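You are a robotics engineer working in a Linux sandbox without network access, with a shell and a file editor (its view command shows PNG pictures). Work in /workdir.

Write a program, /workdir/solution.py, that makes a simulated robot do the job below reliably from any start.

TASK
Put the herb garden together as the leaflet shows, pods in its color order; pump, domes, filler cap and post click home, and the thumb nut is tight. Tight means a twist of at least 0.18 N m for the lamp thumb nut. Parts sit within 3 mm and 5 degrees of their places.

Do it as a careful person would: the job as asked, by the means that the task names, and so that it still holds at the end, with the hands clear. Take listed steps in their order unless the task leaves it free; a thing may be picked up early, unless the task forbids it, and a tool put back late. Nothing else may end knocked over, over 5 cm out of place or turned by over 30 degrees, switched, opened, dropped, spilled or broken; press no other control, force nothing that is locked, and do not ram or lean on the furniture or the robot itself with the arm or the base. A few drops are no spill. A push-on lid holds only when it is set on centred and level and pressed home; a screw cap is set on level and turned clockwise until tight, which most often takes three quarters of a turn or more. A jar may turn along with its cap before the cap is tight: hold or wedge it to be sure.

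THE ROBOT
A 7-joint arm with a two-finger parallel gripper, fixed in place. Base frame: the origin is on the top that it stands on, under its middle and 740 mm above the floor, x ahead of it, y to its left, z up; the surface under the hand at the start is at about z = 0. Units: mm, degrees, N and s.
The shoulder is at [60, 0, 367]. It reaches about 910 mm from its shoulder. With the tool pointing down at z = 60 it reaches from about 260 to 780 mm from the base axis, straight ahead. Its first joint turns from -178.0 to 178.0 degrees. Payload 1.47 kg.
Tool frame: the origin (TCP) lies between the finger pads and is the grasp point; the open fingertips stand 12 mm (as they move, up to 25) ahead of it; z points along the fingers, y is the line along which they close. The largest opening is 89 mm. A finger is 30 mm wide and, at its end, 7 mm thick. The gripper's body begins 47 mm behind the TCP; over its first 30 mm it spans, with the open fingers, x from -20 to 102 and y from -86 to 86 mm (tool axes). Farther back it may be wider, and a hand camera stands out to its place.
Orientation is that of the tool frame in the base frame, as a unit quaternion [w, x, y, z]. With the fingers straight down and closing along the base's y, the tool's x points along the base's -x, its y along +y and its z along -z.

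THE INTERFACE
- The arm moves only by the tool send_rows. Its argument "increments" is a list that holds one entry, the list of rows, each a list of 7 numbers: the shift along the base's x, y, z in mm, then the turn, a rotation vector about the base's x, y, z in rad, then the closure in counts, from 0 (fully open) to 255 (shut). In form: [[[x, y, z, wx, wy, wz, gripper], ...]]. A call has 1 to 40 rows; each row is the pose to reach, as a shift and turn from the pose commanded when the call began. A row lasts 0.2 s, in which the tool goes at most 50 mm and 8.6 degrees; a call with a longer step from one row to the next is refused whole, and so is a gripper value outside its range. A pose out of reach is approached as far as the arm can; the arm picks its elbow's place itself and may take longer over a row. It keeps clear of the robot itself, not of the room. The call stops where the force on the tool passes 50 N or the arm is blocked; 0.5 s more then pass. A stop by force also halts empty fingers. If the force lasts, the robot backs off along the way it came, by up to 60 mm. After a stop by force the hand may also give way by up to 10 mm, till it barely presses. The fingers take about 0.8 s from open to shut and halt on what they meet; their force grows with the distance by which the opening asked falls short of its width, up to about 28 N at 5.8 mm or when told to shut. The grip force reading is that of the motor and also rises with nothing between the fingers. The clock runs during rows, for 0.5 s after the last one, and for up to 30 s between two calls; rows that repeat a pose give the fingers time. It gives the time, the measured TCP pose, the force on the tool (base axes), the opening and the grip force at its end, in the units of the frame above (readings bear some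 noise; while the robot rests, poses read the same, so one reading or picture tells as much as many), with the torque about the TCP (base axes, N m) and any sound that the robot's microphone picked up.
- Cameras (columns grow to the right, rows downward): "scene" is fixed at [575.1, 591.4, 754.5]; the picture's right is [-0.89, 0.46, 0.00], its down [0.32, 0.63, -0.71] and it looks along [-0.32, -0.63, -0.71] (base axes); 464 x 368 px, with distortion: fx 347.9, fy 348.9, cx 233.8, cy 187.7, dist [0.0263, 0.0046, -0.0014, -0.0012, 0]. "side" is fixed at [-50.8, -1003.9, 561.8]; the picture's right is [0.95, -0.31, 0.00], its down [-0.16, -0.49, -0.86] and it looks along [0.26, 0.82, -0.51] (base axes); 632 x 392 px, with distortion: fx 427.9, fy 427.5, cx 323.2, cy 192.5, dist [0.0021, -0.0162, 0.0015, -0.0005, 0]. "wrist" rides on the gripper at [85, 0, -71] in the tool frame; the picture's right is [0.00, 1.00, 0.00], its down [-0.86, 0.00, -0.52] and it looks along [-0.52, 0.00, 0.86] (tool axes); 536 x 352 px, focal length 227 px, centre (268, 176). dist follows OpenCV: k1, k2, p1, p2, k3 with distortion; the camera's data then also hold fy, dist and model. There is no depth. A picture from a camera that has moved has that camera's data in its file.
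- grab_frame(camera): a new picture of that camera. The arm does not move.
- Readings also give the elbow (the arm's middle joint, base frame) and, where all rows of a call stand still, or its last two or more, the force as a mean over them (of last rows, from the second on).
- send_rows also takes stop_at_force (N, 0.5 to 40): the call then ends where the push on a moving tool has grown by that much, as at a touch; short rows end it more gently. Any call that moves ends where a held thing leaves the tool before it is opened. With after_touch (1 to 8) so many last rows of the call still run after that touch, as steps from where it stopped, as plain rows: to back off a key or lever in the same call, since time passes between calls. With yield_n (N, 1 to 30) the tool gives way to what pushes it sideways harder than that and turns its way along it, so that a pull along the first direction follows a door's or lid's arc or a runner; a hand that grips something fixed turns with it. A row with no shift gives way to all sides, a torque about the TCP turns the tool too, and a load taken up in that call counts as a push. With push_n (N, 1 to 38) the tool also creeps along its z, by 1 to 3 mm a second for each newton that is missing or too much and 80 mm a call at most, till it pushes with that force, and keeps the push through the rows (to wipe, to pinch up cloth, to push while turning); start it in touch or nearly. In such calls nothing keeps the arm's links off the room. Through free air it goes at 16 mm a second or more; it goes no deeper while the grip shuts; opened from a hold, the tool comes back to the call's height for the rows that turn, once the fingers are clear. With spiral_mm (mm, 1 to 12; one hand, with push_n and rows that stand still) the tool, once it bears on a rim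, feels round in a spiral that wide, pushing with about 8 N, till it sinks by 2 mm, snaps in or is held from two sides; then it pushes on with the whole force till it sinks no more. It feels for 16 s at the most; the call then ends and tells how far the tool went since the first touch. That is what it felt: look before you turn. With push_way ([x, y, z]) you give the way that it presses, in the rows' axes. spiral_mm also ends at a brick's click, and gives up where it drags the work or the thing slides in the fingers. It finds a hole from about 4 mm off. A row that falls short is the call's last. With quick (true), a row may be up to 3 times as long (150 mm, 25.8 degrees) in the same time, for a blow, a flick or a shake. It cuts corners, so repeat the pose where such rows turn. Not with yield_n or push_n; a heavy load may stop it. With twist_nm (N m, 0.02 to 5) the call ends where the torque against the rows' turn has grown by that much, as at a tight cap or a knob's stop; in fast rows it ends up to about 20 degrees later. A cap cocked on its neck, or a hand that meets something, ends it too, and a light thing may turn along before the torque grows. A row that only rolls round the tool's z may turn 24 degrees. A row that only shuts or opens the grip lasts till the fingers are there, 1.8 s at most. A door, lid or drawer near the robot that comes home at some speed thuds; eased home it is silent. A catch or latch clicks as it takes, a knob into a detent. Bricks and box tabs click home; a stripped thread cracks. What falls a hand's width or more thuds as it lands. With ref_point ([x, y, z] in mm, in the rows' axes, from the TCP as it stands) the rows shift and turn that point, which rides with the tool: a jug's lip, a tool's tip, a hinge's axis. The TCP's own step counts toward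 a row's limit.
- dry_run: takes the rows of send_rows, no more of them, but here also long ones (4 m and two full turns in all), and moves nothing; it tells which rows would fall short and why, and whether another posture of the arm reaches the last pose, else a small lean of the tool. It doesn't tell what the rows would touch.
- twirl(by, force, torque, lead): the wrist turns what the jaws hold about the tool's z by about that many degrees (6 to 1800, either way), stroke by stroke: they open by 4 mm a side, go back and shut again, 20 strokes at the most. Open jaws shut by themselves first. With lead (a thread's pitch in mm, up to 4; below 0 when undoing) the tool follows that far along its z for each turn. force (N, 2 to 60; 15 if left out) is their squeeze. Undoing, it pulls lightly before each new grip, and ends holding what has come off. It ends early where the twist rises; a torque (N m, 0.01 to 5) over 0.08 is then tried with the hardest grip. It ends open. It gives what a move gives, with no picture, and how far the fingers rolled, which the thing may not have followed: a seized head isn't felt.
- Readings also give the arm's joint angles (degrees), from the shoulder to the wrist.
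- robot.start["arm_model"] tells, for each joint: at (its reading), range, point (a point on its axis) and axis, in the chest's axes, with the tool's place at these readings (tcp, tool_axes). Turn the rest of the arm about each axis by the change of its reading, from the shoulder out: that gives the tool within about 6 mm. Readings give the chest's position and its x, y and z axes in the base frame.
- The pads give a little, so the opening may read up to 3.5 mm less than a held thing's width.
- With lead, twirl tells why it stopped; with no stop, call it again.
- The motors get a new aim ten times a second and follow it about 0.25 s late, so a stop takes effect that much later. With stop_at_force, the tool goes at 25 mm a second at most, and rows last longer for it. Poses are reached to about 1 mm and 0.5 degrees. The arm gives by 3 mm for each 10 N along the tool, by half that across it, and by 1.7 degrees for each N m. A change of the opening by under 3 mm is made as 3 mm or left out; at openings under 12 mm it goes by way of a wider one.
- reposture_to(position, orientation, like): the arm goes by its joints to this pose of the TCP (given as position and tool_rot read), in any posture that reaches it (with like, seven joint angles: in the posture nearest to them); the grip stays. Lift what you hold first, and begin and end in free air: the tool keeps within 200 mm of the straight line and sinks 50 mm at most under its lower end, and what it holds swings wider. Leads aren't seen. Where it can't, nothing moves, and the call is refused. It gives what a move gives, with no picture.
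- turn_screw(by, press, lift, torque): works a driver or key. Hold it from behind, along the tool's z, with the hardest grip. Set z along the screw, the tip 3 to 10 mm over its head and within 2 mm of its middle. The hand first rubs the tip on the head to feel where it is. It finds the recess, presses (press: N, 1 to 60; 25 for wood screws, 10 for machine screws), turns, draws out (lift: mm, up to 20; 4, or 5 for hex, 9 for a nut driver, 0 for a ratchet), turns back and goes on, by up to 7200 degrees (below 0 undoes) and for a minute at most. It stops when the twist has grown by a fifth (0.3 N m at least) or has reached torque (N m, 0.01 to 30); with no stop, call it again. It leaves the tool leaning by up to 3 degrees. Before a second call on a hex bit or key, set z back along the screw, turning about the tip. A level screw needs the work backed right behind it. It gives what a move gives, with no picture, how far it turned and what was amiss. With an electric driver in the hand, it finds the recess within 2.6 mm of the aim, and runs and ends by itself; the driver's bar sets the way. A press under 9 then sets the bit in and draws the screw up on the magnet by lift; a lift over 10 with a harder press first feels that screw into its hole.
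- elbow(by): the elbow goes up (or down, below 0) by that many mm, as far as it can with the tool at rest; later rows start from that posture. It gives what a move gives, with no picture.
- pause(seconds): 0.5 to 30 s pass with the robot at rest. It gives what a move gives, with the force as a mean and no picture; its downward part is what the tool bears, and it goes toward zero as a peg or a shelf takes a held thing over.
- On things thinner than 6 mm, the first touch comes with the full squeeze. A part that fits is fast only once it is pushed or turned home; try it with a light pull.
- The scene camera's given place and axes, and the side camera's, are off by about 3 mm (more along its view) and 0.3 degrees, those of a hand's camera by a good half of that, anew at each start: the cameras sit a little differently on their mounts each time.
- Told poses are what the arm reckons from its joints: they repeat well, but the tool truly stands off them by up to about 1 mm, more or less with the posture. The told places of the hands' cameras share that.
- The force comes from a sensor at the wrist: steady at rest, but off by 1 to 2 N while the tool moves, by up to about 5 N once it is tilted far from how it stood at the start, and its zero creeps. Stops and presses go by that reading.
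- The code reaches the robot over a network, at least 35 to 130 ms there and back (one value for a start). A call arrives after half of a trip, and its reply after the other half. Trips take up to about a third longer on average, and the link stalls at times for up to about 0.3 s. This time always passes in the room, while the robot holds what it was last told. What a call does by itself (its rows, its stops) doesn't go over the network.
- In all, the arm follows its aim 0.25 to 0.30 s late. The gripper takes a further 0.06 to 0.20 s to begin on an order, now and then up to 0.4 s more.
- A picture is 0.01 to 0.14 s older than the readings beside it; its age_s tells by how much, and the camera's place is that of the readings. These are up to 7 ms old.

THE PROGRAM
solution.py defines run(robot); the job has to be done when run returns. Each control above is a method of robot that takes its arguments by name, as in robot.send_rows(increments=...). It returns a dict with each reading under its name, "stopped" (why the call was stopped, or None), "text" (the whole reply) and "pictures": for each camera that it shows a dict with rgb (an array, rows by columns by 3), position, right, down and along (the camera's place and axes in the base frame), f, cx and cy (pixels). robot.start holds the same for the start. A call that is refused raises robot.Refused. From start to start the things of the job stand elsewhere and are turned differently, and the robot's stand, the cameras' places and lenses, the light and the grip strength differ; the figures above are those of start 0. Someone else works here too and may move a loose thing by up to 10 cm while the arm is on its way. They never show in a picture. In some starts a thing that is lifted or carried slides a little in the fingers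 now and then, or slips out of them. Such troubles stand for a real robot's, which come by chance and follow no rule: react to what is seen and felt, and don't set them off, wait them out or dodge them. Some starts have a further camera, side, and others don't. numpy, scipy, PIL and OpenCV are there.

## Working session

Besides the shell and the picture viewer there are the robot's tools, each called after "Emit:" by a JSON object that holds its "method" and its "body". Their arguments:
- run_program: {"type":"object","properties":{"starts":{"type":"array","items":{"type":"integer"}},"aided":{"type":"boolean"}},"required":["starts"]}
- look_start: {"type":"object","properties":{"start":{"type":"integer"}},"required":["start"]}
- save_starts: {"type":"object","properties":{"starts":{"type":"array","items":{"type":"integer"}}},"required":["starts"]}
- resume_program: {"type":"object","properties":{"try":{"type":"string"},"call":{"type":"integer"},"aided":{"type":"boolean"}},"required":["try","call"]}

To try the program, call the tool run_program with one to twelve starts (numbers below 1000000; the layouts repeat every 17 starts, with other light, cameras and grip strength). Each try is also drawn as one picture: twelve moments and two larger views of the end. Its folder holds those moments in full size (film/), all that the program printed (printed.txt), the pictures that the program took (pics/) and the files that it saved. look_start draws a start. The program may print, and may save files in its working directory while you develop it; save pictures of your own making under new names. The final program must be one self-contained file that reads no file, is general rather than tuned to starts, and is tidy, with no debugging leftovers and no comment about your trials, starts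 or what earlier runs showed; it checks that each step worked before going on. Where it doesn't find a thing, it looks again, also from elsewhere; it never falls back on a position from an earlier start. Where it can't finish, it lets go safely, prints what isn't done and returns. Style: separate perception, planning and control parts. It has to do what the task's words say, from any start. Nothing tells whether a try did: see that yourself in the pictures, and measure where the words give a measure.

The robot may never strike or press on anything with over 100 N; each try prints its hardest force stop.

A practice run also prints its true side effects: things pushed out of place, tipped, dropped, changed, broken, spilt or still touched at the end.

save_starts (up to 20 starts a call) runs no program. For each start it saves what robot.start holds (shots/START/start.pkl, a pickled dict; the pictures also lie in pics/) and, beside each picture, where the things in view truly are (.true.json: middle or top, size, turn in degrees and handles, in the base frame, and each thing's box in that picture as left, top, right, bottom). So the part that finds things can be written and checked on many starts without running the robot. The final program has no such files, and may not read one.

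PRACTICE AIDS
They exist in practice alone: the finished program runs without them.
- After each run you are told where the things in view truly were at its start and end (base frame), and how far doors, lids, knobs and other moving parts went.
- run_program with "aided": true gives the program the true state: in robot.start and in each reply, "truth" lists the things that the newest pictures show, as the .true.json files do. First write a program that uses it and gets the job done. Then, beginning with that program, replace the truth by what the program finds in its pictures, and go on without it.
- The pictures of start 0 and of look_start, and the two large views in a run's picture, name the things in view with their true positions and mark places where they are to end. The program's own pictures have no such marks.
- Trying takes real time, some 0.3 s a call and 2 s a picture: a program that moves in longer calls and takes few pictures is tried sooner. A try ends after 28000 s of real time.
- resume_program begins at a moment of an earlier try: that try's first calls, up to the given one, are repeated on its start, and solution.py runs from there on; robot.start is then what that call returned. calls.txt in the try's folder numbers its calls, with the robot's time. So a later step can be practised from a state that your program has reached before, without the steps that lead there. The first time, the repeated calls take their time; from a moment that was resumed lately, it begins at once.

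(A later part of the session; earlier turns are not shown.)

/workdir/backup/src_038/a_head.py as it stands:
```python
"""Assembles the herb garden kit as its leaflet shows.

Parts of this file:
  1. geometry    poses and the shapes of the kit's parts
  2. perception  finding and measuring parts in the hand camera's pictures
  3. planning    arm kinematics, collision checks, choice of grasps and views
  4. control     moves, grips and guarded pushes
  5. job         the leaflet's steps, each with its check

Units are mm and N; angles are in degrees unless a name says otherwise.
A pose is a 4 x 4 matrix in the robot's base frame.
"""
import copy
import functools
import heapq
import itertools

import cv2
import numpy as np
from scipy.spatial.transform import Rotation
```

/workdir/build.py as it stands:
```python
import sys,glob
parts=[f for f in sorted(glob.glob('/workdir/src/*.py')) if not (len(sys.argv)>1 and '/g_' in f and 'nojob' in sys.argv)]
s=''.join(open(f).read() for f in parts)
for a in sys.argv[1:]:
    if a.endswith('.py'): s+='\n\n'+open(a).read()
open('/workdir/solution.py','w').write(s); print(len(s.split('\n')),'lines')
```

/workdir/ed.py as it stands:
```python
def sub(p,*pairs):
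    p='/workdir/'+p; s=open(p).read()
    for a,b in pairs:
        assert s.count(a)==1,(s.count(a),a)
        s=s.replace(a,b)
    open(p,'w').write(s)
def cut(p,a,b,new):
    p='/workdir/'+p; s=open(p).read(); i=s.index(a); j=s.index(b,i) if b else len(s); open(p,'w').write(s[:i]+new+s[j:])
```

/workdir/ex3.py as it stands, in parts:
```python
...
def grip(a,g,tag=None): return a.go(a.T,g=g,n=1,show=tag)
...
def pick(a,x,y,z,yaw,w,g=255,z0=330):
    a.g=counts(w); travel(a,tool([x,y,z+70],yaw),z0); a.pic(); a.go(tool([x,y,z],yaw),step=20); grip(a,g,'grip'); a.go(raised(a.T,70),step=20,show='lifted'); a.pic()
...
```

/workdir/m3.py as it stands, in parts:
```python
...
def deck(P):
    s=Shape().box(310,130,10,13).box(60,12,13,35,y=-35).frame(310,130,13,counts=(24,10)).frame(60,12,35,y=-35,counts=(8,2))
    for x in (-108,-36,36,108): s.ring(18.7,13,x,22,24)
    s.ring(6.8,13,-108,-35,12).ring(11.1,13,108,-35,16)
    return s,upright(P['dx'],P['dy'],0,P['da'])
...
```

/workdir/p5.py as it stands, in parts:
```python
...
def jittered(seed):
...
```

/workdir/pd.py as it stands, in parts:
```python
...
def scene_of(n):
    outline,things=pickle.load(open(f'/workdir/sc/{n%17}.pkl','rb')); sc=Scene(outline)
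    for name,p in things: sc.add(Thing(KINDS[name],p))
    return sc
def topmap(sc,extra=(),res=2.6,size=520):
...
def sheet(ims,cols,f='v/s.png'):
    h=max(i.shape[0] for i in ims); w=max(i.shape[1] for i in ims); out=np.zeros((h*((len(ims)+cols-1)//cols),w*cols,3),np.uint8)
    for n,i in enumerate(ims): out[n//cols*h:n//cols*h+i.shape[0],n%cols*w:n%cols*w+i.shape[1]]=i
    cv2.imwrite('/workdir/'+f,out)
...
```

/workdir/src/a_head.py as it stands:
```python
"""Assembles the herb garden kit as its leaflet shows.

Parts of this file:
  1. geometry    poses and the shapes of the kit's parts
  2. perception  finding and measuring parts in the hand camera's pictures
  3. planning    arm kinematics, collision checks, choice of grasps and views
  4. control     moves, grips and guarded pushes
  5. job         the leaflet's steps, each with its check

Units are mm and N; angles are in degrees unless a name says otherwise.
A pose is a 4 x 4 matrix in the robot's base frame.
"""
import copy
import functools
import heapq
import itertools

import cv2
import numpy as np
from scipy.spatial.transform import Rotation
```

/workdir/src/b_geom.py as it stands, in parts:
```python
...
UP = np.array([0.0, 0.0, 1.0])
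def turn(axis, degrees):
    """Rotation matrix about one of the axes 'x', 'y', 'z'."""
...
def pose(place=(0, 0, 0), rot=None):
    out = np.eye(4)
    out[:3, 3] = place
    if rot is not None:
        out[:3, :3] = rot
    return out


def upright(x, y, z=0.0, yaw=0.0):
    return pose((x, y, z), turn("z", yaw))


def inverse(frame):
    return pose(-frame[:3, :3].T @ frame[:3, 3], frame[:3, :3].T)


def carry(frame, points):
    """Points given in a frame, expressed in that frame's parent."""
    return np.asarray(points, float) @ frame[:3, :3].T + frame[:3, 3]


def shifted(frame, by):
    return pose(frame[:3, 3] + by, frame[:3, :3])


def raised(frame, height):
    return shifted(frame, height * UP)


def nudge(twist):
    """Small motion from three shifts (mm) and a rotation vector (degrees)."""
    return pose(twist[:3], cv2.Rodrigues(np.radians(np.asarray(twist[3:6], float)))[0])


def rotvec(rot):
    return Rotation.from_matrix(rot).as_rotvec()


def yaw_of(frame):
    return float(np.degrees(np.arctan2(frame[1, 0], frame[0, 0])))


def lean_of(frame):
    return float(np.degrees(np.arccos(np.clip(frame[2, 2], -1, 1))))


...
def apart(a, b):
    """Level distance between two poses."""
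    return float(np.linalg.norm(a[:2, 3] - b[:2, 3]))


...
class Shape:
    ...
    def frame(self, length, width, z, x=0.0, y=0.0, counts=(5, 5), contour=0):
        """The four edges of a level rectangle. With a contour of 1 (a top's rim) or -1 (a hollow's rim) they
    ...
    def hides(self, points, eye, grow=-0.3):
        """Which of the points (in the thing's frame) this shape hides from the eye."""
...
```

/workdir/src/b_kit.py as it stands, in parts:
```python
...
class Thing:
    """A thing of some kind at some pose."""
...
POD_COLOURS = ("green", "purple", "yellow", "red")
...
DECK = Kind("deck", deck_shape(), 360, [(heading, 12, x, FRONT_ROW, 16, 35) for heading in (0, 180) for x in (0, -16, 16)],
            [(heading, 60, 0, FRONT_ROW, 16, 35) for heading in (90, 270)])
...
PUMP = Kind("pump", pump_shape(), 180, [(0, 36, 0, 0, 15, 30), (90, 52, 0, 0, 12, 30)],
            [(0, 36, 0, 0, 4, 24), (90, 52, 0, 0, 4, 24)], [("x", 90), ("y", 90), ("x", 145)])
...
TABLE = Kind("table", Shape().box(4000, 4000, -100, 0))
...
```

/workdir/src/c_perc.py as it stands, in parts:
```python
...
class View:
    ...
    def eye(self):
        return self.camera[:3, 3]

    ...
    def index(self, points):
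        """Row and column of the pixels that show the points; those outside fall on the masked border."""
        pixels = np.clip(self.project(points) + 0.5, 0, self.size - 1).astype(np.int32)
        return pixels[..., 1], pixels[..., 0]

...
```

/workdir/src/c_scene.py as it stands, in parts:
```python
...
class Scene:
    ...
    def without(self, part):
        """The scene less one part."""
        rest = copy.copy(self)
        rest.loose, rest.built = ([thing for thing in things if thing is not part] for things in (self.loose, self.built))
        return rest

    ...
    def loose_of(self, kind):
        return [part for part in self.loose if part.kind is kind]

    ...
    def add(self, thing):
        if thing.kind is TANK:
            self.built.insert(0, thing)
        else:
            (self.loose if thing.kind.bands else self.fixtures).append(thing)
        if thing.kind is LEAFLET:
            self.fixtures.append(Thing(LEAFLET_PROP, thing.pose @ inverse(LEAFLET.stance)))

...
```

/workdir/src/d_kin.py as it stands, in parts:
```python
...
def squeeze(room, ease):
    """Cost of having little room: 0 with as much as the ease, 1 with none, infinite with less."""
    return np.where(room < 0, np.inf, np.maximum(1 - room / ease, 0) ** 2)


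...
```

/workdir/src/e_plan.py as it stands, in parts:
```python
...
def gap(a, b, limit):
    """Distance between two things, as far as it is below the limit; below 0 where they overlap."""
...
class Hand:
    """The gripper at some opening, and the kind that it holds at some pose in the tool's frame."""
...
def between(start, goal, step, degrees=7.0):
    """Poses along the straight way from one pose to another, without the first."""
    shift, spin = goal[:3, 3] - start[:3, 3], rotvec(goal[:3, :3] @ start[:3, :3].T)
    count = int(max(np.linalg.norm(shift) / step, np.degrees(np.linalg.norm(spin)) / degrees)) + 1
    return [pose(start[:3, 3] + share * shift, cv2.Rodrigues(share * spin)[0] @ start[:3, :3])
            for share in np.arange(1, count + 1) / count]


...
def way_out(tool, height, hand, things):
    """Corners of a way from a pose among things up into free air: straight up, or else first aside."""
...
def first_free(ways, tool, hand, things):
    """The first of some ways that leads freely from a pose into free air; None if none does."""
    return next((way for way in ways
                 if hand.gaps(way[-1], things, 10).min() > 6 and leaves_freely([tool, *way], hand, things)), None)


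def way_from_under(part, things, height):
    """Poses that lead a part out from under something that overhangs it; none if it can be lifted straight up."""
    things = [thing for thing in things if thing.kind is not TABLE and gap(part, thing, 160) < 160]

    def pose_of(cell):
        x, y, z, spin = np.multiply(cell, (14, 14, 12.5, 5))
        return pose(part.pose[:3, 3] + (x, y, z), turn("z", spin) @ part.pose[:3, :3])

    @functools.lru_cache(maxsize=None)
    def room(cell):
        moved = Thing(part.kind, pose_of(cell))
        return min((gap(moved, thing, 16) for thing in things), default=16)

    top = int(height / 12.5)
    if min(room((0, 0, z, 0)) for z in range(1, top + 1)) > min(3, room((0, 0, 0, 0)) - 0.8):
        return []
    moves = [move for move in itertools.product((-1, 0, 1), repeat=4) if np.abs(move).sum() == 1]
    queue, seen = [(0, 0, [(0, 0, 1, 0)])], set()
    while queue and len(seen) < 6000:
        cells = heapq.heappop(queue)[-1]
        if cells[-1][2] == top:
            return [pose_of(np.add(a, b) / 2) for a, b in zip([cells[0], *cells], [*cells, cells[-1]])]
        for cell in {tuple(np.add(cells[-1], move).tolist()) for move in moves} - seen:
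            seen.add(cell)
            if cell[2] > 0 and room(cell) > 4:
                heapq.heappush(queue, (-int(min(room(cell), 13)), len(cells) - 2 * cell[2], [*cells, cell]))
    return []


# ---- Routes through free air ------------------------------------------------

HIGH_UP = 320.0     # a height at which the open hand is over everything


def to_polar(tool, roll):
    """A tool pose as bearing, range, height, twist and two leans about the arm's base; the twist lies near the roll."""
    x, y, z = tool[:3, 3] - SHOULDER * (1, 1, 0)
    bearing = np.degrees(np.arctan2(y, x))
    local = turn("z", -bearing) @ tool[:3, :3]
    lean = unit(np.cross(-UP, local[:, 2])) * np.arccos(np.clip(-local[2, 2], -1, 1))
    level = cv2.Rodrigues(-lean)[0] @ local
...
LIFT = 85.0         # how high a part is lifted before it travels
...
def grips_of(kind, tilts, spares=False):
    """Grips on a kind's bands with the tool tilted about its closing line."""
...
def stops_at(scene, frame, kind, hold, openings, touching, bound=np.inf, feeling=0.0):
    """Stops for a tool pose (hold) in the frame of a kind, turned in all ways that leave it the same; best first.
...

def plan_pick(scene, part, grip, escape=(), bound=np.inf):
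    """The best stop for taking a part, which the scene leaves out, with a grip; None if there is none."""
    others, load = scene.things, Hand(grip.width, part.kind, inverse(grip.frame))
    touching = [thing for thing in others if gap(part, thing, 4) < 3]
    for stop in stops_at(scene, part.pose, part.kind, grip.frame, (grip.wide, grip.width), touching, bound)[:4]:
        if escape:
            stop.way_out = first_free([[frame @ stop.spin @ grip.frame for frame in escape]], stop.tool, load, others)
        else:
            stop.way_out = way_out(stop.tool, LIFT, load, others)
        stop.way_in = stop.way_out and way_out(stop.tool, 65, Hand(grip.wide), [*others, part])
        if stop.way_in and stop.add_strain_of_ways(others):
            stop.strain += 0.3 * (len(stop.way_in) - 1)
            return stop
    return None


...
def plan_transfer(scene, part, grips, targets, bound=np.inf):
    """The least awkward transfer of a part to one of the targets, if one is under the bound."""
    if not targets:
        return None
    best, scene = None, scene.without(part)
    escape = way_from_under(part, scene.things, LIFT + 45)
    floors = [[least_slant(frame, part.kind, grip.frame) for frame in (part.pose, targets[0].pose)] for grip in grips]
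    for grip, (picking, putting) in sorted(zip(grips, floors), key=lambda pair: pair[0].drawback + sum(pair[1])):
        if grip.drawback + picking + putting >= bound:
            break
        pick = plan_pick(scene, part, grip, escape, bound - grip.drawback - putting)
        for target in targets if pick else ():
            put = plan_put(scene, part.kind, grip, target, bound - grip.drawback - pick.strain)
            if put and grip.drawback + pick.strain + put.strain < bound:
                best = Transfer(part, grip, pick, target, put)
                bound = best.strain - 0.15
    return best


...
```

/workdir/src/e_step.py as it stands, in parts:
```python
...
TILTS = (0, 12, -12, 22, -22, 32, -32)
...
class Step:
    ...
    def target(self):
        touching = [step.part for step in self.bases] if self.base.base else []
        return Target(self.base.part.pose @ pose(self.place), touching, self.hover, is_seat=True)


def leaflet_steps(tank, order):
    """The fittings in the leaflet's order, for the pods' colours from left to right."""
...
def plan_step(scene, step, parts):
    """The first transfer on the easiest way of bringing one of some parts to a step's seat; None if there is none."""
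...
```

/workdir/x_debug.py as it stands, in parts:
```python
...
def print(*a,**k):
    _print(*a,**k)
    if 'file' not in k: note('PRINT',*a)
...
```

```bash
cd /workdir; cat o1.log o2.log | cut -c1-260
```

```text
100 15 tank [ 278. -173.] -80  100
101 16 tank [330. -92.] -91 lamp(stage) 226
102 0 tank [288. -52.] -82 lamp(stage) 172
103 1 tank [368.   8.] -41 deck:FAIL[[227.0, 218.0]] 160
104 2 tank [ 222. -316.] -100 thum(stage) 62
105 3 tank [337.  35.] -38  123
106 4 tank [ 294. -165.] -106 deck(stage) lamp(stage) 179
107 5 tank [369. -22.] -69 pump(stage) 121
108 6 tank [ 245. -197.] -96 pump(stage) thum(stage) 154
109 7 tank [ 251. -102.] -94 deck(stage) lamp(stage) 247
110 8 tank [ 271. -228.] -98  69
111 9 tank [  26. -250.] -4  78
112 10 tank [ 207. -243.] 9 dome(stage) thum(stage) 95
113 11 tank [338.  -5.] -57 deck:FAIL[[238.0, 219.0]] thum(stage) 95
114 12 tank [ 277. -232.] -92 thum(stage) 73
115 13 tank [ 167. -227.] -174 deck(stage) 118
116 14 tank [ 258. -240.] -93  60
117 15 tank [ 271. -199.] -98  88
118 16 tank [316. -50.] -75  280
119 0 tank [300. -58.] -76  152
120 1 tank [378. -51.] -54 gree(stage) 97
121 2 tank [ 272. -278.] -71 pump(stage) thum(stage) 81
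122 3 tank [357.  33.] -37  92
123 4 tank [ 279. -170.] -96  153
124 5 tank [363. -15.] -43  115
125 6 tank [ 270. -182.] -87 pump(stage) 172
126 7 tank [ 289. -162.] -99 pump(stage) lamp(stage) 130
127 8 tank [ 266. -228.] -110 thum(stage) 70
128 9 tank [  72. -277.] -6  77
129 10 tank [ 155. -273.] -7 thum(stage) 87
130 11 tank [334.  62.] -58 lamp(stage) thum(stage) 82
131 12 tank [ 268. -172.] -80  93
132 13 tank [ 158. -235.] -175 deck(stage) 121
133 14 tank [ 233. -239.] -95 pump(stage) gree(stage) 97
```

```bash
cd /workdir && cat > t90.py <<'EOF'
import sys; argv=sys.argv[1:]; __name__='x'
exec(open('/workdir/p5.py').read())
ims=[]
for seed in map(int,argv):
    sc=jittered(seed); ims.append(topmap(sc,res=2.0,size=520))
    steps=leaflet_steps(sc.built[0],POD_COLOURS)
    p=sc.loose_of(PUMP)[0]; sc.loose.remove(p); p.pose=steps[0].target.pose; sc.built.append(p); steps[0].part=p
    st=steps[1]; deck=sc.loose_of(DECK)[0]; s2=sc.without(deck)
    print(seed,[(t.kind.name,round(float(gap(deck,t,60)),1)) for t in s2.things if gap(deck,t,60)<60])
    esc=way_from_under(deck,s2.things,LIFT+45); print('escape',len(esc),[ (e[:3,3]-deck.pose[:3,3]).round().tolist() for e in esc[::4]])
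    touching = [thing for thing in s2.things if gap(deck, thing, 4) < 3]
    n=0
    for g in grips_of(DECK,TILTS,True)[::2]:
        stops=stops_at(s2,deck.pose,DECK,g.frame,(g.wide,g.width),touching)
        r=[]
        for s in stops:
            load=Hand(g.width,DECK,inverse(g.frame))
            wo=first_free([[f@s.spin@g.frame for f in esc]],s.tool,load,s2.things) if esc else way_out(s.tool,LIFT,load,s2.things)
            wi=way_out(s.tool,65,Hand(g.wide),[*s2.things,deck])
            r.append((round(float(s.strain),1),bool(wo),bool(wi)))
        if r and n<12: n+=1; print(round(180-lean_of(g.frame)),round(yaw_of(g.frame)),g.frame[:3,3].round(),g.width,round(g.drawback,1),r)
sheet(ims,2)
EOF
OMP_NUM_THREADS=1 timeout 560 python3 t90.py 103 113
```

```text
103 [('table', -0.0), ('stand', 28.5), ('leaflet', 40.0), ('dome', 53.4), ('dome', 29.9), ('tank', 22.5)]
escape 59 [[0.0, 0.0, 12.0], [-14.0, 0.0, 25.0], [-14.0, 0.0, 25.0], [-35.0, 0.0, 25.0], [-63.0, 0.0, 12.0], [-119.0, 0.0, 12.0], [-175.0, 0.0, 12.0], [-217.0, 0.0, 12.0], [-273.0, 0.0, 12.0], [-329.0, 0.0, 12.0], [-385.0, 0.0, 12.0], [-420.0, 7.0, 25.0], [-420.0, 63.0, 25.0], [-420.0, 84.0, 56.0], [-420.0, 84.0, 106.0]]
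0 180 [ -0. -35.  46.] 12 0.2 [(1.6, False, True)]
0 180 [ -0. -35.  51.] 12 0.7 [(1.3, False, True)]
12 180 [  4. -35.  43.] 12 0.1 [(1.5, False, True)]
12 180 [  5. -35.  48.] 12 0.4 [(1.0, False, True)]
12 180 [ -4. -35.  42.] 12 0.2 [(2.0, False, True)]
12 180 [ -3. -35.  47.] 12 0.4 [(1.2, False, True)]
12 180 [ -2. -35.  52.] 12 0.9 [(1.1, False, True)]
12 180 [ 11. -35.  44.] 12 0.4 [(0.9, False, True)]
12 180 [ 12. -35.  49.] 12 0.9 [(0.9, False, True)]
22 180 [  9. -35.  47.] 12 0.4 [(1.3, False, True)]
22 180 [ -1. -35.  42.] 12 0.2 [(1.4, False, True)]
22 180 [  1. -35.  47.] 12 0.3 [(1.3, False, True)]
113 [('table', -0.0), ('stand', 29.0), ('leaflet', 36.5), ('dome', 19.2), ('dome', 46.9), ('dome', 25.1), ('tank', 21.5)]
escape 0 []
32 180 [ 19. -35.  43.] 12 0.9 [(2.5, False, True)]
12 180 [ 27. -35.  44.] 12 1.4 [(2.3, False, True)]
12 180 [ 28. -35.  49.] 12 1.9 [(2.1, False, True)]
22 180 [ 25. -35.  47.] 12 1.4 [(2.0, False, True)]
22 180 [ 32. -35.  46.] 12 1.9 [(1.2, False, True)]
32 180 [ 28. -35.  45.] 12 1.4 [(1.7, False, True)]
32 180 [ 20. -35.  44.] 12 1.2 [(2.4, False, True)]
32 180 [ 22. -35.  49.] 12 1.5 [(2.0, False, True)]
32 180 [ 35. -35.  43.] 12 1.9 [(1.7, False, True)]
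12 0 [ 27. -35.  42.] 12 1.2 [(2.0, False, True)]
12 0 [ 28. -35.  46.] 12 1.5 [(1.7, False, True)]
22 0 [ 24. -35.  44.] 12 1.1 [(1.6, False, True)]
```

View /workdir/v/s.png

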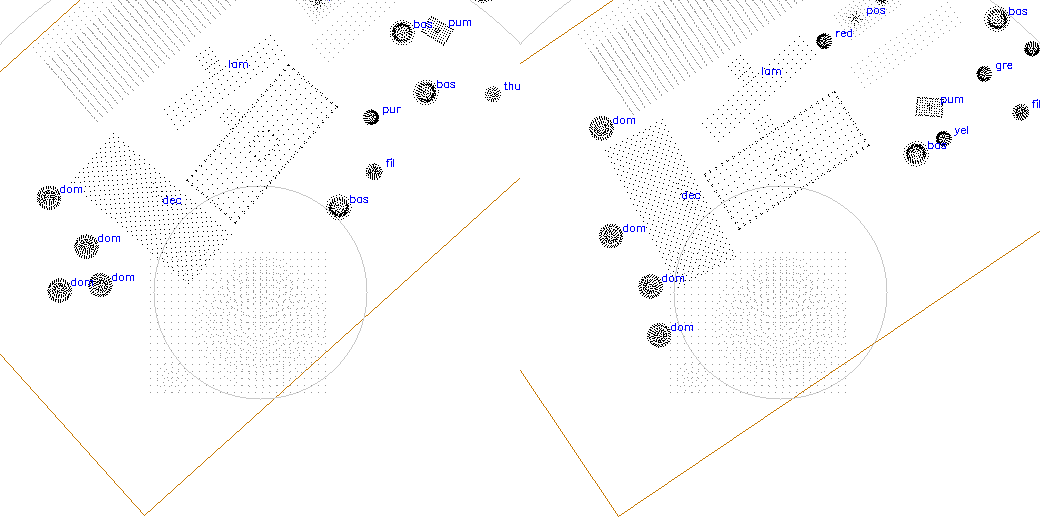

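```bash
cd /workdir && sed -n 1,110p src/b_geom.py; grep -n "heapq" src/*.py
```

```text
# =============================================================================
# 1. Geometry
# =============================================================================

UP = np.array([0.0, 0.0, 1.0])


def turn(axis, degrees):
    """Rotation matrix about one of the axes 'x', 'y', 'z'."""
    c, s = np.cos(np.radians(degrees)), np.sin(np.radians(degrees))
    i, j = {"x": (1, 2), "y": (2, 0), "z": (0, 1)}[axis]
    rot = np.eye(3)
    rot[i, i], rot[i, j], rot[j, i], rot[j, j] = c, -s, s, c
    return rot


def pose(place=(0, 0, 0), rot=None):
    out = np.eye(4)
    out[:3, 3] = place
    if rot is not None:
        out[:3, :3] = rot
    return out


def upright(x, y, z=0.0, yaw=0.0):
    return pose((x, y, z), turn("z", yaw))


def inverse(frame):
    return pose(-frame[:3, :3].T @ frame[:3, 3], frame[:3, :3].T)


def carry(frame, points):
    """Points given in a frame, expressed in that frame's parent."""
    return np.asarray(points, float) @ frame[:3, :3].T + frame[:3, 3]


def shifted(frame, by):
    return pose(frame[:3, 3] + by, frame[:3, :3])


def raised(frame, height):
    return shifted(frame, height * UP)


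def nudge(twist):
    """Small motion from three shifts (mm) and a rotation vector (degrees)."""
    return pose(twist[:3], cv2.Rodrigues(np.radians(np.asarray(twist[3:6], float)))[0])


def rotvec(rot):
    return Rotation.from_matrix(rot).as_rotvec()


def yaw_of(frame):
    return float(np.degrees(np.arctan2(frame[1, 0], frame[0, 0])))


def lean_of(frame):
    return float(np.degrees(np.arccos(np.clip(frame[2, 2], -1, 1))))


def wrap(angle, period=360.0):
    return (angle + period / 2) % period - period / 2


def unit(vectors):
    return vectors / np.maximum(np.linalg.norm(vectors, axis=-1, keepdims=True), 1e-9)


def apart(a, b):
    """Level distance between two poses."""
    return float(np.linalg.norm(a[:2, 3] - b[:2, 3]))


def close(a, b, tolerance):
    """Whether two poses lie within a tolerance (mm, and half as many degrees) of each other."""
    error = inverse(a) @ b
    return max(np.linalg.norm(error[:3, 3]), 2 * np.degrees(np.linalg.norm(rotvec(error[:3, :3])))) < tolerance


def span(low, high, step):
    """Evenly spaced values from low to high, at most a step apart."""
    return np.linspace(low, high, int(np.ceil((high - low) / step - 1e-9)) + 1)


class Shape:
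    """A thing's model: solids that hide and block, and edges that show in pictures."""

    def __init__(self):
        self.boxes = []     # (middle, half sizes, paint)
        self.cones = []     # (x, y, r0, z0, r1, z1, paint), upright frustums
        self.limbs = []     # the cones whose outline counts as an edge
        self.fillets = []   # (radius, z, rounding), the rounded rims of tops about the z axis
        self.bores = []     # (x, y, radius, z), mouths of holes
        self.points = np.zeros((0, 3))
        self.tangents = np.zeros((0, 3))
        self.backs = np.zeros((0, 3))   # an edge shows only while the face with this normal is turned away
        self.paint = None

    def painted(self, paint):
        """Sets the paint of the solids that follow."""
        self.paint = paint
        return self

    def box(self, length, width, z0, z1, x=0.0, y=0.0):
        self.boxes.append((np.array([x, y, (z0 + z1) / 2]), np.array([length, width, z1 - z0]) / 2, self.paint))
        return self

src/a_head.py:15:import heapq
src/e_plan.py:110:        cells = heapq.heappop(queue)[-1]
src/e_plan.py:116:                heapq.heappush(queue, (-int(min(room(cell), 13)), len(cells) - 2 * cell[2], [*cells, cell]))
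```

```bash
cd /workdir && python3 - <<'EOF'
from ed import sub
s=open('src/e_plan.py').read()
a=s.index('def way_from_under'); b=s.index('# ---- Routes through free air')
new='''def ways_from_under(part, things, height):
    """The roomiest ways of getting a part out from under something that overhangs it: it is lifted a little, tipped
    up at its free end, drawn out and raised. There are none if it can be lifted straight up."""
    things = [thing for thing in things if thing.kind is not TABLE and gap(part, thing, 200) < 200]

    def room(start, goal, needed=4.0):
        least = 14.0
        for frame, thing in itertools.product(between(start, goal, 14), things):
            least = gap(Thing(part.kind, frame), thing, least)
            if least < needed:
                return -np.inf
        return least

    needed = min(3, room(part.pose, part.pose, -np.inf) - 0.8)
    if room(part.pose, raised(part.pose, height), needed) >= needed:
        return []
    lifted, skin, rated = raised(part.pose, 11), carry(part.pose, part.kind.skin), []
    for heading, tip in itertools.product(yaw_of(part.pose) + np.arange(0, 360, 15), (0, 7, 14, 22)):
        ahead = turn("z", heading)[:, 0]
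        heel = pose((skin @ ahead).min() * ahead + 11 * UP, turn("z", heading))
        tipped = drawn = heel @ pose(rot=turn("y", -tip)) @ inverse(heel) @ lifted
        least, ratings = room(lifted, tipped), []
        while least > 0 and apart(tipped, drawn) < 170:
            least, drawn = min(least, room(drawn, shifted(drawn, 13 * ahead))), shifted(drawn, 13 * ahead)
            rating = min(least, room(drawn, raised(drawn, height))) - tip / 8 - apart(tipped, drawn) / 40
            ratings.append((rating, [lifted, tipped, drawn, raised(drawn, height)]))
        rated += [max(ratings, key=lambda pair: pair[0])] if ratings else []
    return [way for rating, way in sorted(rated, key=lambda pair: -pair[0])[:6] if np.isfinite(rating)]


'''
open('src/e_plan.py','w').write(s[:a]+new+s[b:])
sub('src/e_plan.py',
('def plan_pick(scene, part, grip, escape=(), bound=np.inf):','def plan_pick(scene, part, grip, escapes=(), bound=np.inf):'),
('''        if escape:
            stop.way_out = first_free([[frame @ stop.spin @ grip.frame for frame in escape]], stop.tool, load, others)
        else:
            stop.way_out = way_out(stop.tool, LIFT, load, others)
''','''        ways = [[frame @ stop.spin @ grip.frame for frame in escape] for escape in escapes]
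        stop.way_out = first_free(ways, stop.tool, load, others) if ways else way_out(stop.tool, LIFT, load, others)
'''),
('escape = way_from_under(part, scene.things, LIFT + 45)','escapes = ways_from_under(part, scene.things, LIFT + 30)'),
('pick = plan_pick(scene, part, grip, escape, bound','pick = plan_pick(scene, part, grip, escapes, bound'))
sub('src/a_head.py',('import heapq\n',''))
EOF
cat > t91.py <<'EOF'
import sys; argv=sys.argv[1:]; __name__='x'
exec(open('/workdir/p5.py').read())
for seed in map(int,argv):
    sc=jittered(seed) if seed>=17 else scene_of(seed)
    steps=leaflet_steps(sc.built[0],POD_COLOURS)
    p=sc.loose_of(PUMP)[0]; sc.loose.remove(p); p.pose=steps[0].target.pose; sc.built.append(p); steps[0].part=p
    st=steps[1]; deck=sc.loose_of(DECK)[0]; s2=sc.without(deck); t0=time.time()
    esc=ways_from_under(deck,s2.things,LIFT+30); t1=time.time()
    tr=plan_step(sc,st,[deck])
    d=lambda w:(round(lean_of(w[1])),round(apart(w[1],w[2])))
    print(seed,seed%17,'tank gap %d'%gap(deck,sc.built[0],99),[d(w) for w in esc],'%d+%ds'%(t1-t0,time.time()-t1),tr and (round(tr.strain,1),tr.target.is_seat,tr.grip.width,round(180-lean_of(tr.grip.frame)),len(tr.pick.way_out)==4 and d([t@inverse(tr.grip.frame) for t in tr.pick.way_out])),flush=True)
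EOF
(OMP_NUM_THREADS=1 timeout 560 python3 t91.py 1 3 5 11 103 113 130 147 164 181 198 215 > o1.log 2>&1 &); OMP_NUM_THREADS=1 timeout 560 python3 t91.py 120 137 154 171 122 139 156 173 124 141 158 175 > o2.log 2>&1; sleep 20; cat o1.log o2.log
```

```text
1 1 tank gap 37 [(7, 52), (14, 65), (14, 78), (14, 52), (14, 117), (22, 65)] 0+1s (np.float64(0.7), True, 12, 0, (7, 52))
3 3 tank gap 31 [(7, 104), (14, 117), (14, 117), (14, 117), (22, 91)] 0+1s (np.float64(1.2), True, 12, 12, (7, 104))
5 5 tank gap 18 [(14, 91), (14, 117), (22, 91)] 0+1s (np.float64(2.0), True, 12, 12, (14, 91))
11 11 tank gap 18 [(14, 117)] 0+16s (np.float64(2.8), False, 60, 12, (14, 117))
103 1 tank gap 22 [(7, 117), (14, 117), (14, 117)] 0+1s (np.float64(1.2), True, 12, 12, (7, 117))
113 11 tank gap 21 [(14, 78), (14, 91), (14, 91), (22, 78)] 0+13s (np.float64(0.6), False, 60, 0, (14, 78))
130 11 tank gap 51 [(14, 104)] 0+2s (np.float64(1.5), True, 12, 12, (14, 104))
147 11 tank gap 24 [(14, 91), (14, 104), (14, 104), (7, 91), (22, 91)] 0+4s (np.float64(0.4), False, 60, 0, (14, 91))
164 11 tank gap 42 [(14, 117)] 0+1s (np.float64(1.0), True, 12, 12, (14, 117))
181 11 tank gap 34 [(14, 78), (14, 78), (14, 91), (14, 78), (14, 104), (22, 78)] 0+1s (np.float64(1.1), True, 12, 12, (14, 78))
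198 11 tank gap 25 [(7, 78), (14, 78), (14, 78), (14, 91), (0, 65), (22, 78)] 0+8s (np.float64(0.4), False, 60, 0, (7, 78))
215 11 tank gap 25 [(7, 91), (14, 104), (7, 91), (14, 104), (22, 91)] 0+2s (np.float64(2.9), True, 12, 22, (7, 91))
120 1 tank gap 43 [(14, 52), (7, 52), (14, 65), (14, 65), (22, 52), (22, 52)] 0+1s (np.float64(1.0), True, 12, 0, (14, 52))
137 1 tank gap 34 [(7, 39), (7, 39), (7, 39), (14, 39), (14, 39), (14, 39)] 1+1s (np.float64(0.9), True, 12, 12, (7, 39))
154 1 tank gap 54 [(7, 52), (7, 52), (0, 104), (14, 52), (14, 65), (14, 65)] 1+1s (np.float64(0.8), True, 12, 0, (7, 52))
171 1 tank gap 22 [(7, 117)] 0+1s (np.float64(1.0), True, 12, 12, (7, 117))
122 3 tank gap 40 [(7, 104), (14, 91), (7, 91), (14, 104), (0, 78), (14, 104)] 0+1s (np.float64(0.9), True, 12, 12, (7, 104))
139 3 tank gap 59 [(0, 78), (7, 78), (14, 78), (14, 91), (14, 78), (22, 78)] 0+1s (np.float64(1.3), True, 12, 12, (0, 78))
156 3 tank gap 71 [(0, 78), (0, 104), (7, 65), (7, 91), (14, 65), (14, 65)] 1+1s (np.float64(0.9), True, 12, 0, (0, 78))
173 3 tank gap 44 [(14, 117), (0, 117), (7, 130), (14, 130)] 0+1s (np.float64(1.1), True, 12, 12, (14, 117))
124 5 tank gap 45 [] 0+22s None
141 5 tank gap 20 [] 0+16s None
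158 5 tank gap 36 [(14, 91), (14, 91), (14, 91), (7, 65), (7, 91), (7, 78)] 0+1s (np.float64(1.0), True, 12, 12, (14, 91))
175 5 tank gap 24 [] 0+24s None
```

```bash
cd /workdir && cat > t92.py <<'EOF'
import sys; argv=sys.argv[1:]; __name__='x'
exec(open('/workdir/p5.py').read())
ims=[]
for seed in map(int,argv):
    sc=jittered(seed) if seed>=17 else scene_of(seed); ims.append(topmap(sc,res=1.6,size=700)[130:520,80:480])
sheet(ims,3)
EOF
OMP_NUM_THREADS=1 timeout 560 python3 t92.py 124 141 175 5 11 3
```

```text
(no output)
```

View /workdir/v/s.png

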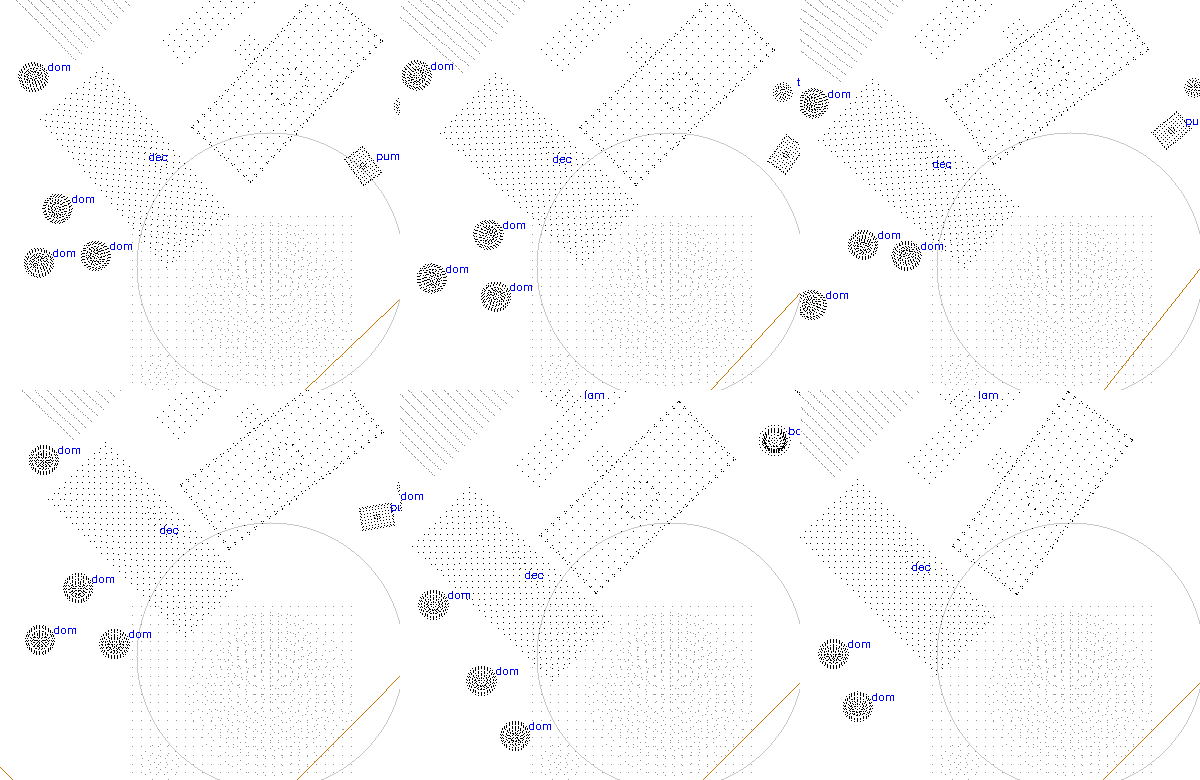

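```bash
cd /workdir && grep -n -A28 "def hides" src/b_geom.py | head -60 && cp backup/src_038/a_head.py src/a_head.py && python3 - <<'EOF'
from ed import sub
s=open('src/e_plan.py').read()
a=s.index('def ways_from_under'); b=s.index('# ---- Routes through free air')
new='''def way_from_under(part, things, height):
    """Poses that lift, tip and draw a part out from under something that overhangs it, and then raise it; none if it
    can be lifted straight up."""
    things = [thing for thing in things if gap(part, thing, 200) < 200]
    centre = upright(*part.middle, yaw_of(part.pose))

    def pose_of(cell):
        return centre @ nudge(np.multiply(cell, (13, 13, 11, 5, 4, 5))) @ inverse(centre) @ part.pose

    def room(frames, among):
        return min((gap(Thing(part.kind, frame), thing, 14) for frame in frames for thing in among), default=14)

    def lift(frame):
        return between(frame, raised(frame, height), 14)

    @functools.lru_cache(maxsize=None)
    def cost_of(cell):
        return 1 + 6 * float(squeeze(room([pose_of(cell)], things) - 4, 8))

    def cost_to_go(cell):
        points = carry(pose_of(cell), part.kind.skin)
        covered = np.mean([roof.hides(points, part.middle + 1e5 * UP, 9).mean() for roof in roofs])
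        return 90 * np.sqrt(covered) + 1.5 * max(6 - cell[2], 0)

    roofs = [thing for thing in things if room(lift(part.pose), [thing]) < min(3, room([part.pose], [thing]) - 0.8)]
    moves = [*np.eye(6, dtype=int), *-np.eye(6, dtype=int)]
    queue, seen = [(0.0, 0.0, [(0, 0, 1, 0, 0, 0)])] if roofs else [], set()
    while queue and len(seen) < 20000:
        _, spent, cells = heapq.heappop(queue)
        last = pose_of(cells[-1])
        if room(lift(last), roofs) > 8 and room(lift(last), things) > 8:
            return [*(pose_of(np.add(a, b) / 2) for a, b in zip([cells[0], *cells], cells)), last, raised(last, height)]
        for cell in sorted({tuple((cells[-1] + move).tolist()) for move in moves} - seen):
            seen.add(cell)
            if np.isfinite(cost_of(cell)):
                heapq.heappush(queue, (spent + cost_of(cell) + cost_to_go(cell), spent + cost_of(cell), [*cells, cell]))
    return []


'''
open('src/e_plan.py','w').write(s[:a]+new+s[b:])
sub('src/e_plan.py',
('def plan_pick(scene, part, grip, escapes=(), bound=np.inf):','def plan_pick(scene, part, grip, escape=(), bound=np.inf):'),
('''        ways = [[frame @ stop.spin @ grip.frame for frame in escape] for escape in escapes]
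        stop.way_out = first_free(ways, stop.tool, load, others) if ways else way_out(stop.tool, LIFT, load, others)
''','''        drawn = [frame @ stop.spin @ grip.frame for frame in escape]
        stop.way_out = first_free([drawn], stop.tool, load, others) if drawn else way_out(stop.tool, LIFT, load, others)
'''),
('escapes = ways_from_under(part, scene.things, LIFT + 30)','escape = way_from_under(part, scene.things, LIFT)'),
('pick = plan_pick(scene, part, grip, escapes, bound','pick = plan_pick(scene, part, grip, escape, bound'))
s=open('t91.py').read()
a=s.index('    esc=')
open('t91.py','w').write(s[:a]+'''    esc=way_from_under(deck,s2.things,LIFT); t1=time.time()
    tr=plan_step(sc,st,[deck]) if esc else None
    rm=min([gap(Thing(DECK,f),t,20) for f in esc for t in s2.things if t.kind is not TABLE]+[20])
    print(seed,seed%17,'tank gap %d'%gap(deck,sc.built[0],99),len(esc),'room %.1f'%rm,esc and ((esc[-2][:3,3]-deck.pose[:3,3]).round(),np.degrees(rotvec(deck.pose[:3,:3].T@esc[-2][:3,:3])).round()),'%d+%ds'%(t1-t0,time.time()-t1),tr and (round(float(tr.strain),1),tr.target.is_seat,tr.grip.width,round(180-lean_of(tr.grip.frame))),flush=True)
''')
EOF
(OMP_NUM_THREADS=1 timeout 500 python3 t91.py 1 3 5 11 103 113 130 147 164 181 198 215 > o1.log 2>&1 &); OMP_NUM_THREADS=1 timeout 500 python3 t91.py 124 141 158 175 120 137 154 171 122 139 156 173  > o2.log 2>&1; sleep 40; cat o1.log o2.log
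```

```text
202:    def hides(self, points, eye, grow=-0.3):
203-        """Which of the points (in the thing's frame) this shape hides from the eye."""
204-        way = eye - points
205-        way = np.where(np.abs(way) < 1e-9, 1e-9, way)
206-        hidden = np.zeros(len(points), bool)
207-        for middle, half, _ in self.boxes:
208-            a, b = (middle - half - grow - points) / way, (middle + half + grow - points) / way
209-            first, last = np.minimum(a, b).max(axis=1), np.maximum(a, b).min(axis=1)
210-            hidden |= np.maximum(first, 0) < np.minimum(last, 1)
211-        for x, y, r0, z0, r1, z1, _ in self.cones:
212-            a, b = (z0 - grow - points[:, 2]) / way[:, 2], (z1 + grow - points[:, 2]) / way[:, 2]
213-            first, last = np.maximum(np.minimum(a, b), 0), np.minimum(np.maximum(a, b), 1)
214-            slope = (r1 - r0) / (z1 - z0)
215-            radius, widen = r0 + grow + slope * (points[:, 2] - z0), slope * way[:, 2]
216-            off = points[:, :2] - (x, y)
217-            square = (way[:, :2] ** 2).sum(axis=1) - widen ** 2
218-            linear = (off * way[:, :2]).sum(axis=1) - radius * widen
219-            rest = (off ** 2).sum(axis=1) - radius ** 2
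220-            deepest = np.clip(-linear / np.where(np.abs(square) < 1e-9, 1e-9, square), first, last)
221-            for t in (first, last, deepest):
222-                hidden |= (first < last) & (square * t * t + 2 * linear * t + rest < 0)
223-        return hidden
224-
225-    def distance(self, points):
226-        """Distance of points (in the thing's frame) from the solids, below 0 inside."""
227-        beyond = [np.abs(points - middle) - half for middle, half, _ in self.boxes]
228-        for x, y, r0, z0, r1, z1, _ in self.cones:
229-            radius = np.interp(points[:, 2], (z0, z1), (r0, r1))
230-            beyond.append(np.c_[np.hypot(points[:, 0] - x, points[:, 1] - y) - radius,
1 1 tank gap 37 10 room 9.7 (array([45., 13., 33.]), array([0., 0., 0.])) 0+0s (0.7, True, 12, 0)
3 3 tank gap 31 19 room 9.7 (array([59., 59., 67.]), array([ -0., -20.,   0.])) 0+1s (1.2, True, 12, 12)
5 5 tank gap 18 16 room 7.5 (array([58., 56., 55.]), array([-5., -8., -0.])) 0+1s (2.0, True, 12, 12)
11 11 tank gap 18 22 room 9.1 (array([77., 78., 67.]), array([ -5., -20.,  -0.])) 0+17s (2.8, False, 60, 12)
103 1 tank gap 22 19 room 6.2 (array([72., 63., 66.]), array([  0., -12.,   0.])) 0+1s (1.1, True, 12, 12)
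113 11 tank gap 21 18 room 9.4 (array([72., 39., 55.]), array([ -0., -12.,  -0.])) 0+13s (0.6, False, 60, 0)
130 11 tank gap 51 18 room 9.4 (array([48., 48., 44.]), array([  5.,  -4., -20.])) 0+3s (1.5, True, 12, 12)
147 11 tank gap 24 16 room 8.1 (array([67., 65., 55.]), array([-0., -8., -0.])) 0+4s (0.4, False, 60, 0)
164 11 tank gap 42 25 room 8.6 (array([ 38., 104.,  66.]), array([  5., -12., -15.])) 0+1s (1.0, True, 12, 12)
181 11 tank gap 34 17 room 9.5 (array([59., 56., 66.]), array([ -0., -12.,  -0.])) 0+1s (1.1, True, 12, 12)
198 11 tank gap 25 9 room 5.4 (array([59., 27., 22.]), array([0., 0., 0.])) 0+7s (0.5, False, 60, 0)
124 5 tank gap 45 22 room 9.6 (array([90., 43., 67.]), array([ -0., -16.,   5.])) 0+1s (1.0, True, 12, 12)
141 5 tank gap 20 24 room 8.4 (array([78., 76., 68.]), array([-20., -16.,  -0.])) 0+1s (1.7, True, 12, 22)
158 5 tank gap 36 13 room 6.4 (array([69., 19., 33.]), array([-0., -4.,  0.])) 0+1s (1.0, True, 12, 12)
175 5 tank gap 24 21 room 8.4 (array([73., 65., 67.]), array([  0., -20.,   0.])) 0+1s (1.0, True, 12, 12)
120 1 tank gap 43 10 room 7.3 (array([47.,  4., 33.]), array([0., 0., 0.])) 0+0s (0.9, True, 12, 0)
137 1 tank gap 34 6 room 12.8 (array([29., -0., 11.]), array([0., 0., 0.])) 0+0s (0.9, True, 12, 12)
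154 1 tank gap 54 8 room 9.0 (array([ 46., -11.,  11.]), array([ 0., -0., -0.])) 0+0s (0.8, True, 12, 0)
171 1 tank gap 22 22 room 9.0 (array([78., 78., 67.]), array([  0., -20.,   0.])) 0+1s (0.9, True, 12, 12)
122 3 tank gap 40 13 room 5.8 (array([64., 65., 33.]), array([-0.,  0.,  5.])) 0+0s (0.9, True, 12, 12)
139 3 tank gap 59 9 room 15.7 (array([57., 53., 11.]), array([0., 0., 0.])) 0+1s (1.3, True, 12, 12)
156 3 tank gap 71 9 room 7.6 (array([43., 29., 33.]), array([0., 0., 0.])) 0+0s (0.7, True, 12, 0)
173 3 tank gap 44 21 room 10.5 (array([65., 73., 68.]), array([ -0., -24.,   0.])) 0+1s (1.1, True, 12, 12)
```

```bash
cd /workdir && python3 build.py x_debug.py && OMP_NUM_THREADS=1 timeout 550 python3 mock.py 11 2>&1 | tail -5; (OMP_NUM_THREADS=1 nohup timeout 5000 python3 p5.py $(seq 200 219) > o1.log 2>&1 &) ; (OMP_NUM_THREADS=1 nohup timeout 5000 python3 p5.py $(seq 220 239) > o2.log 2>&1 &) ; echo started
```

```text
2925 lines
The herb garden is put together.
started
```

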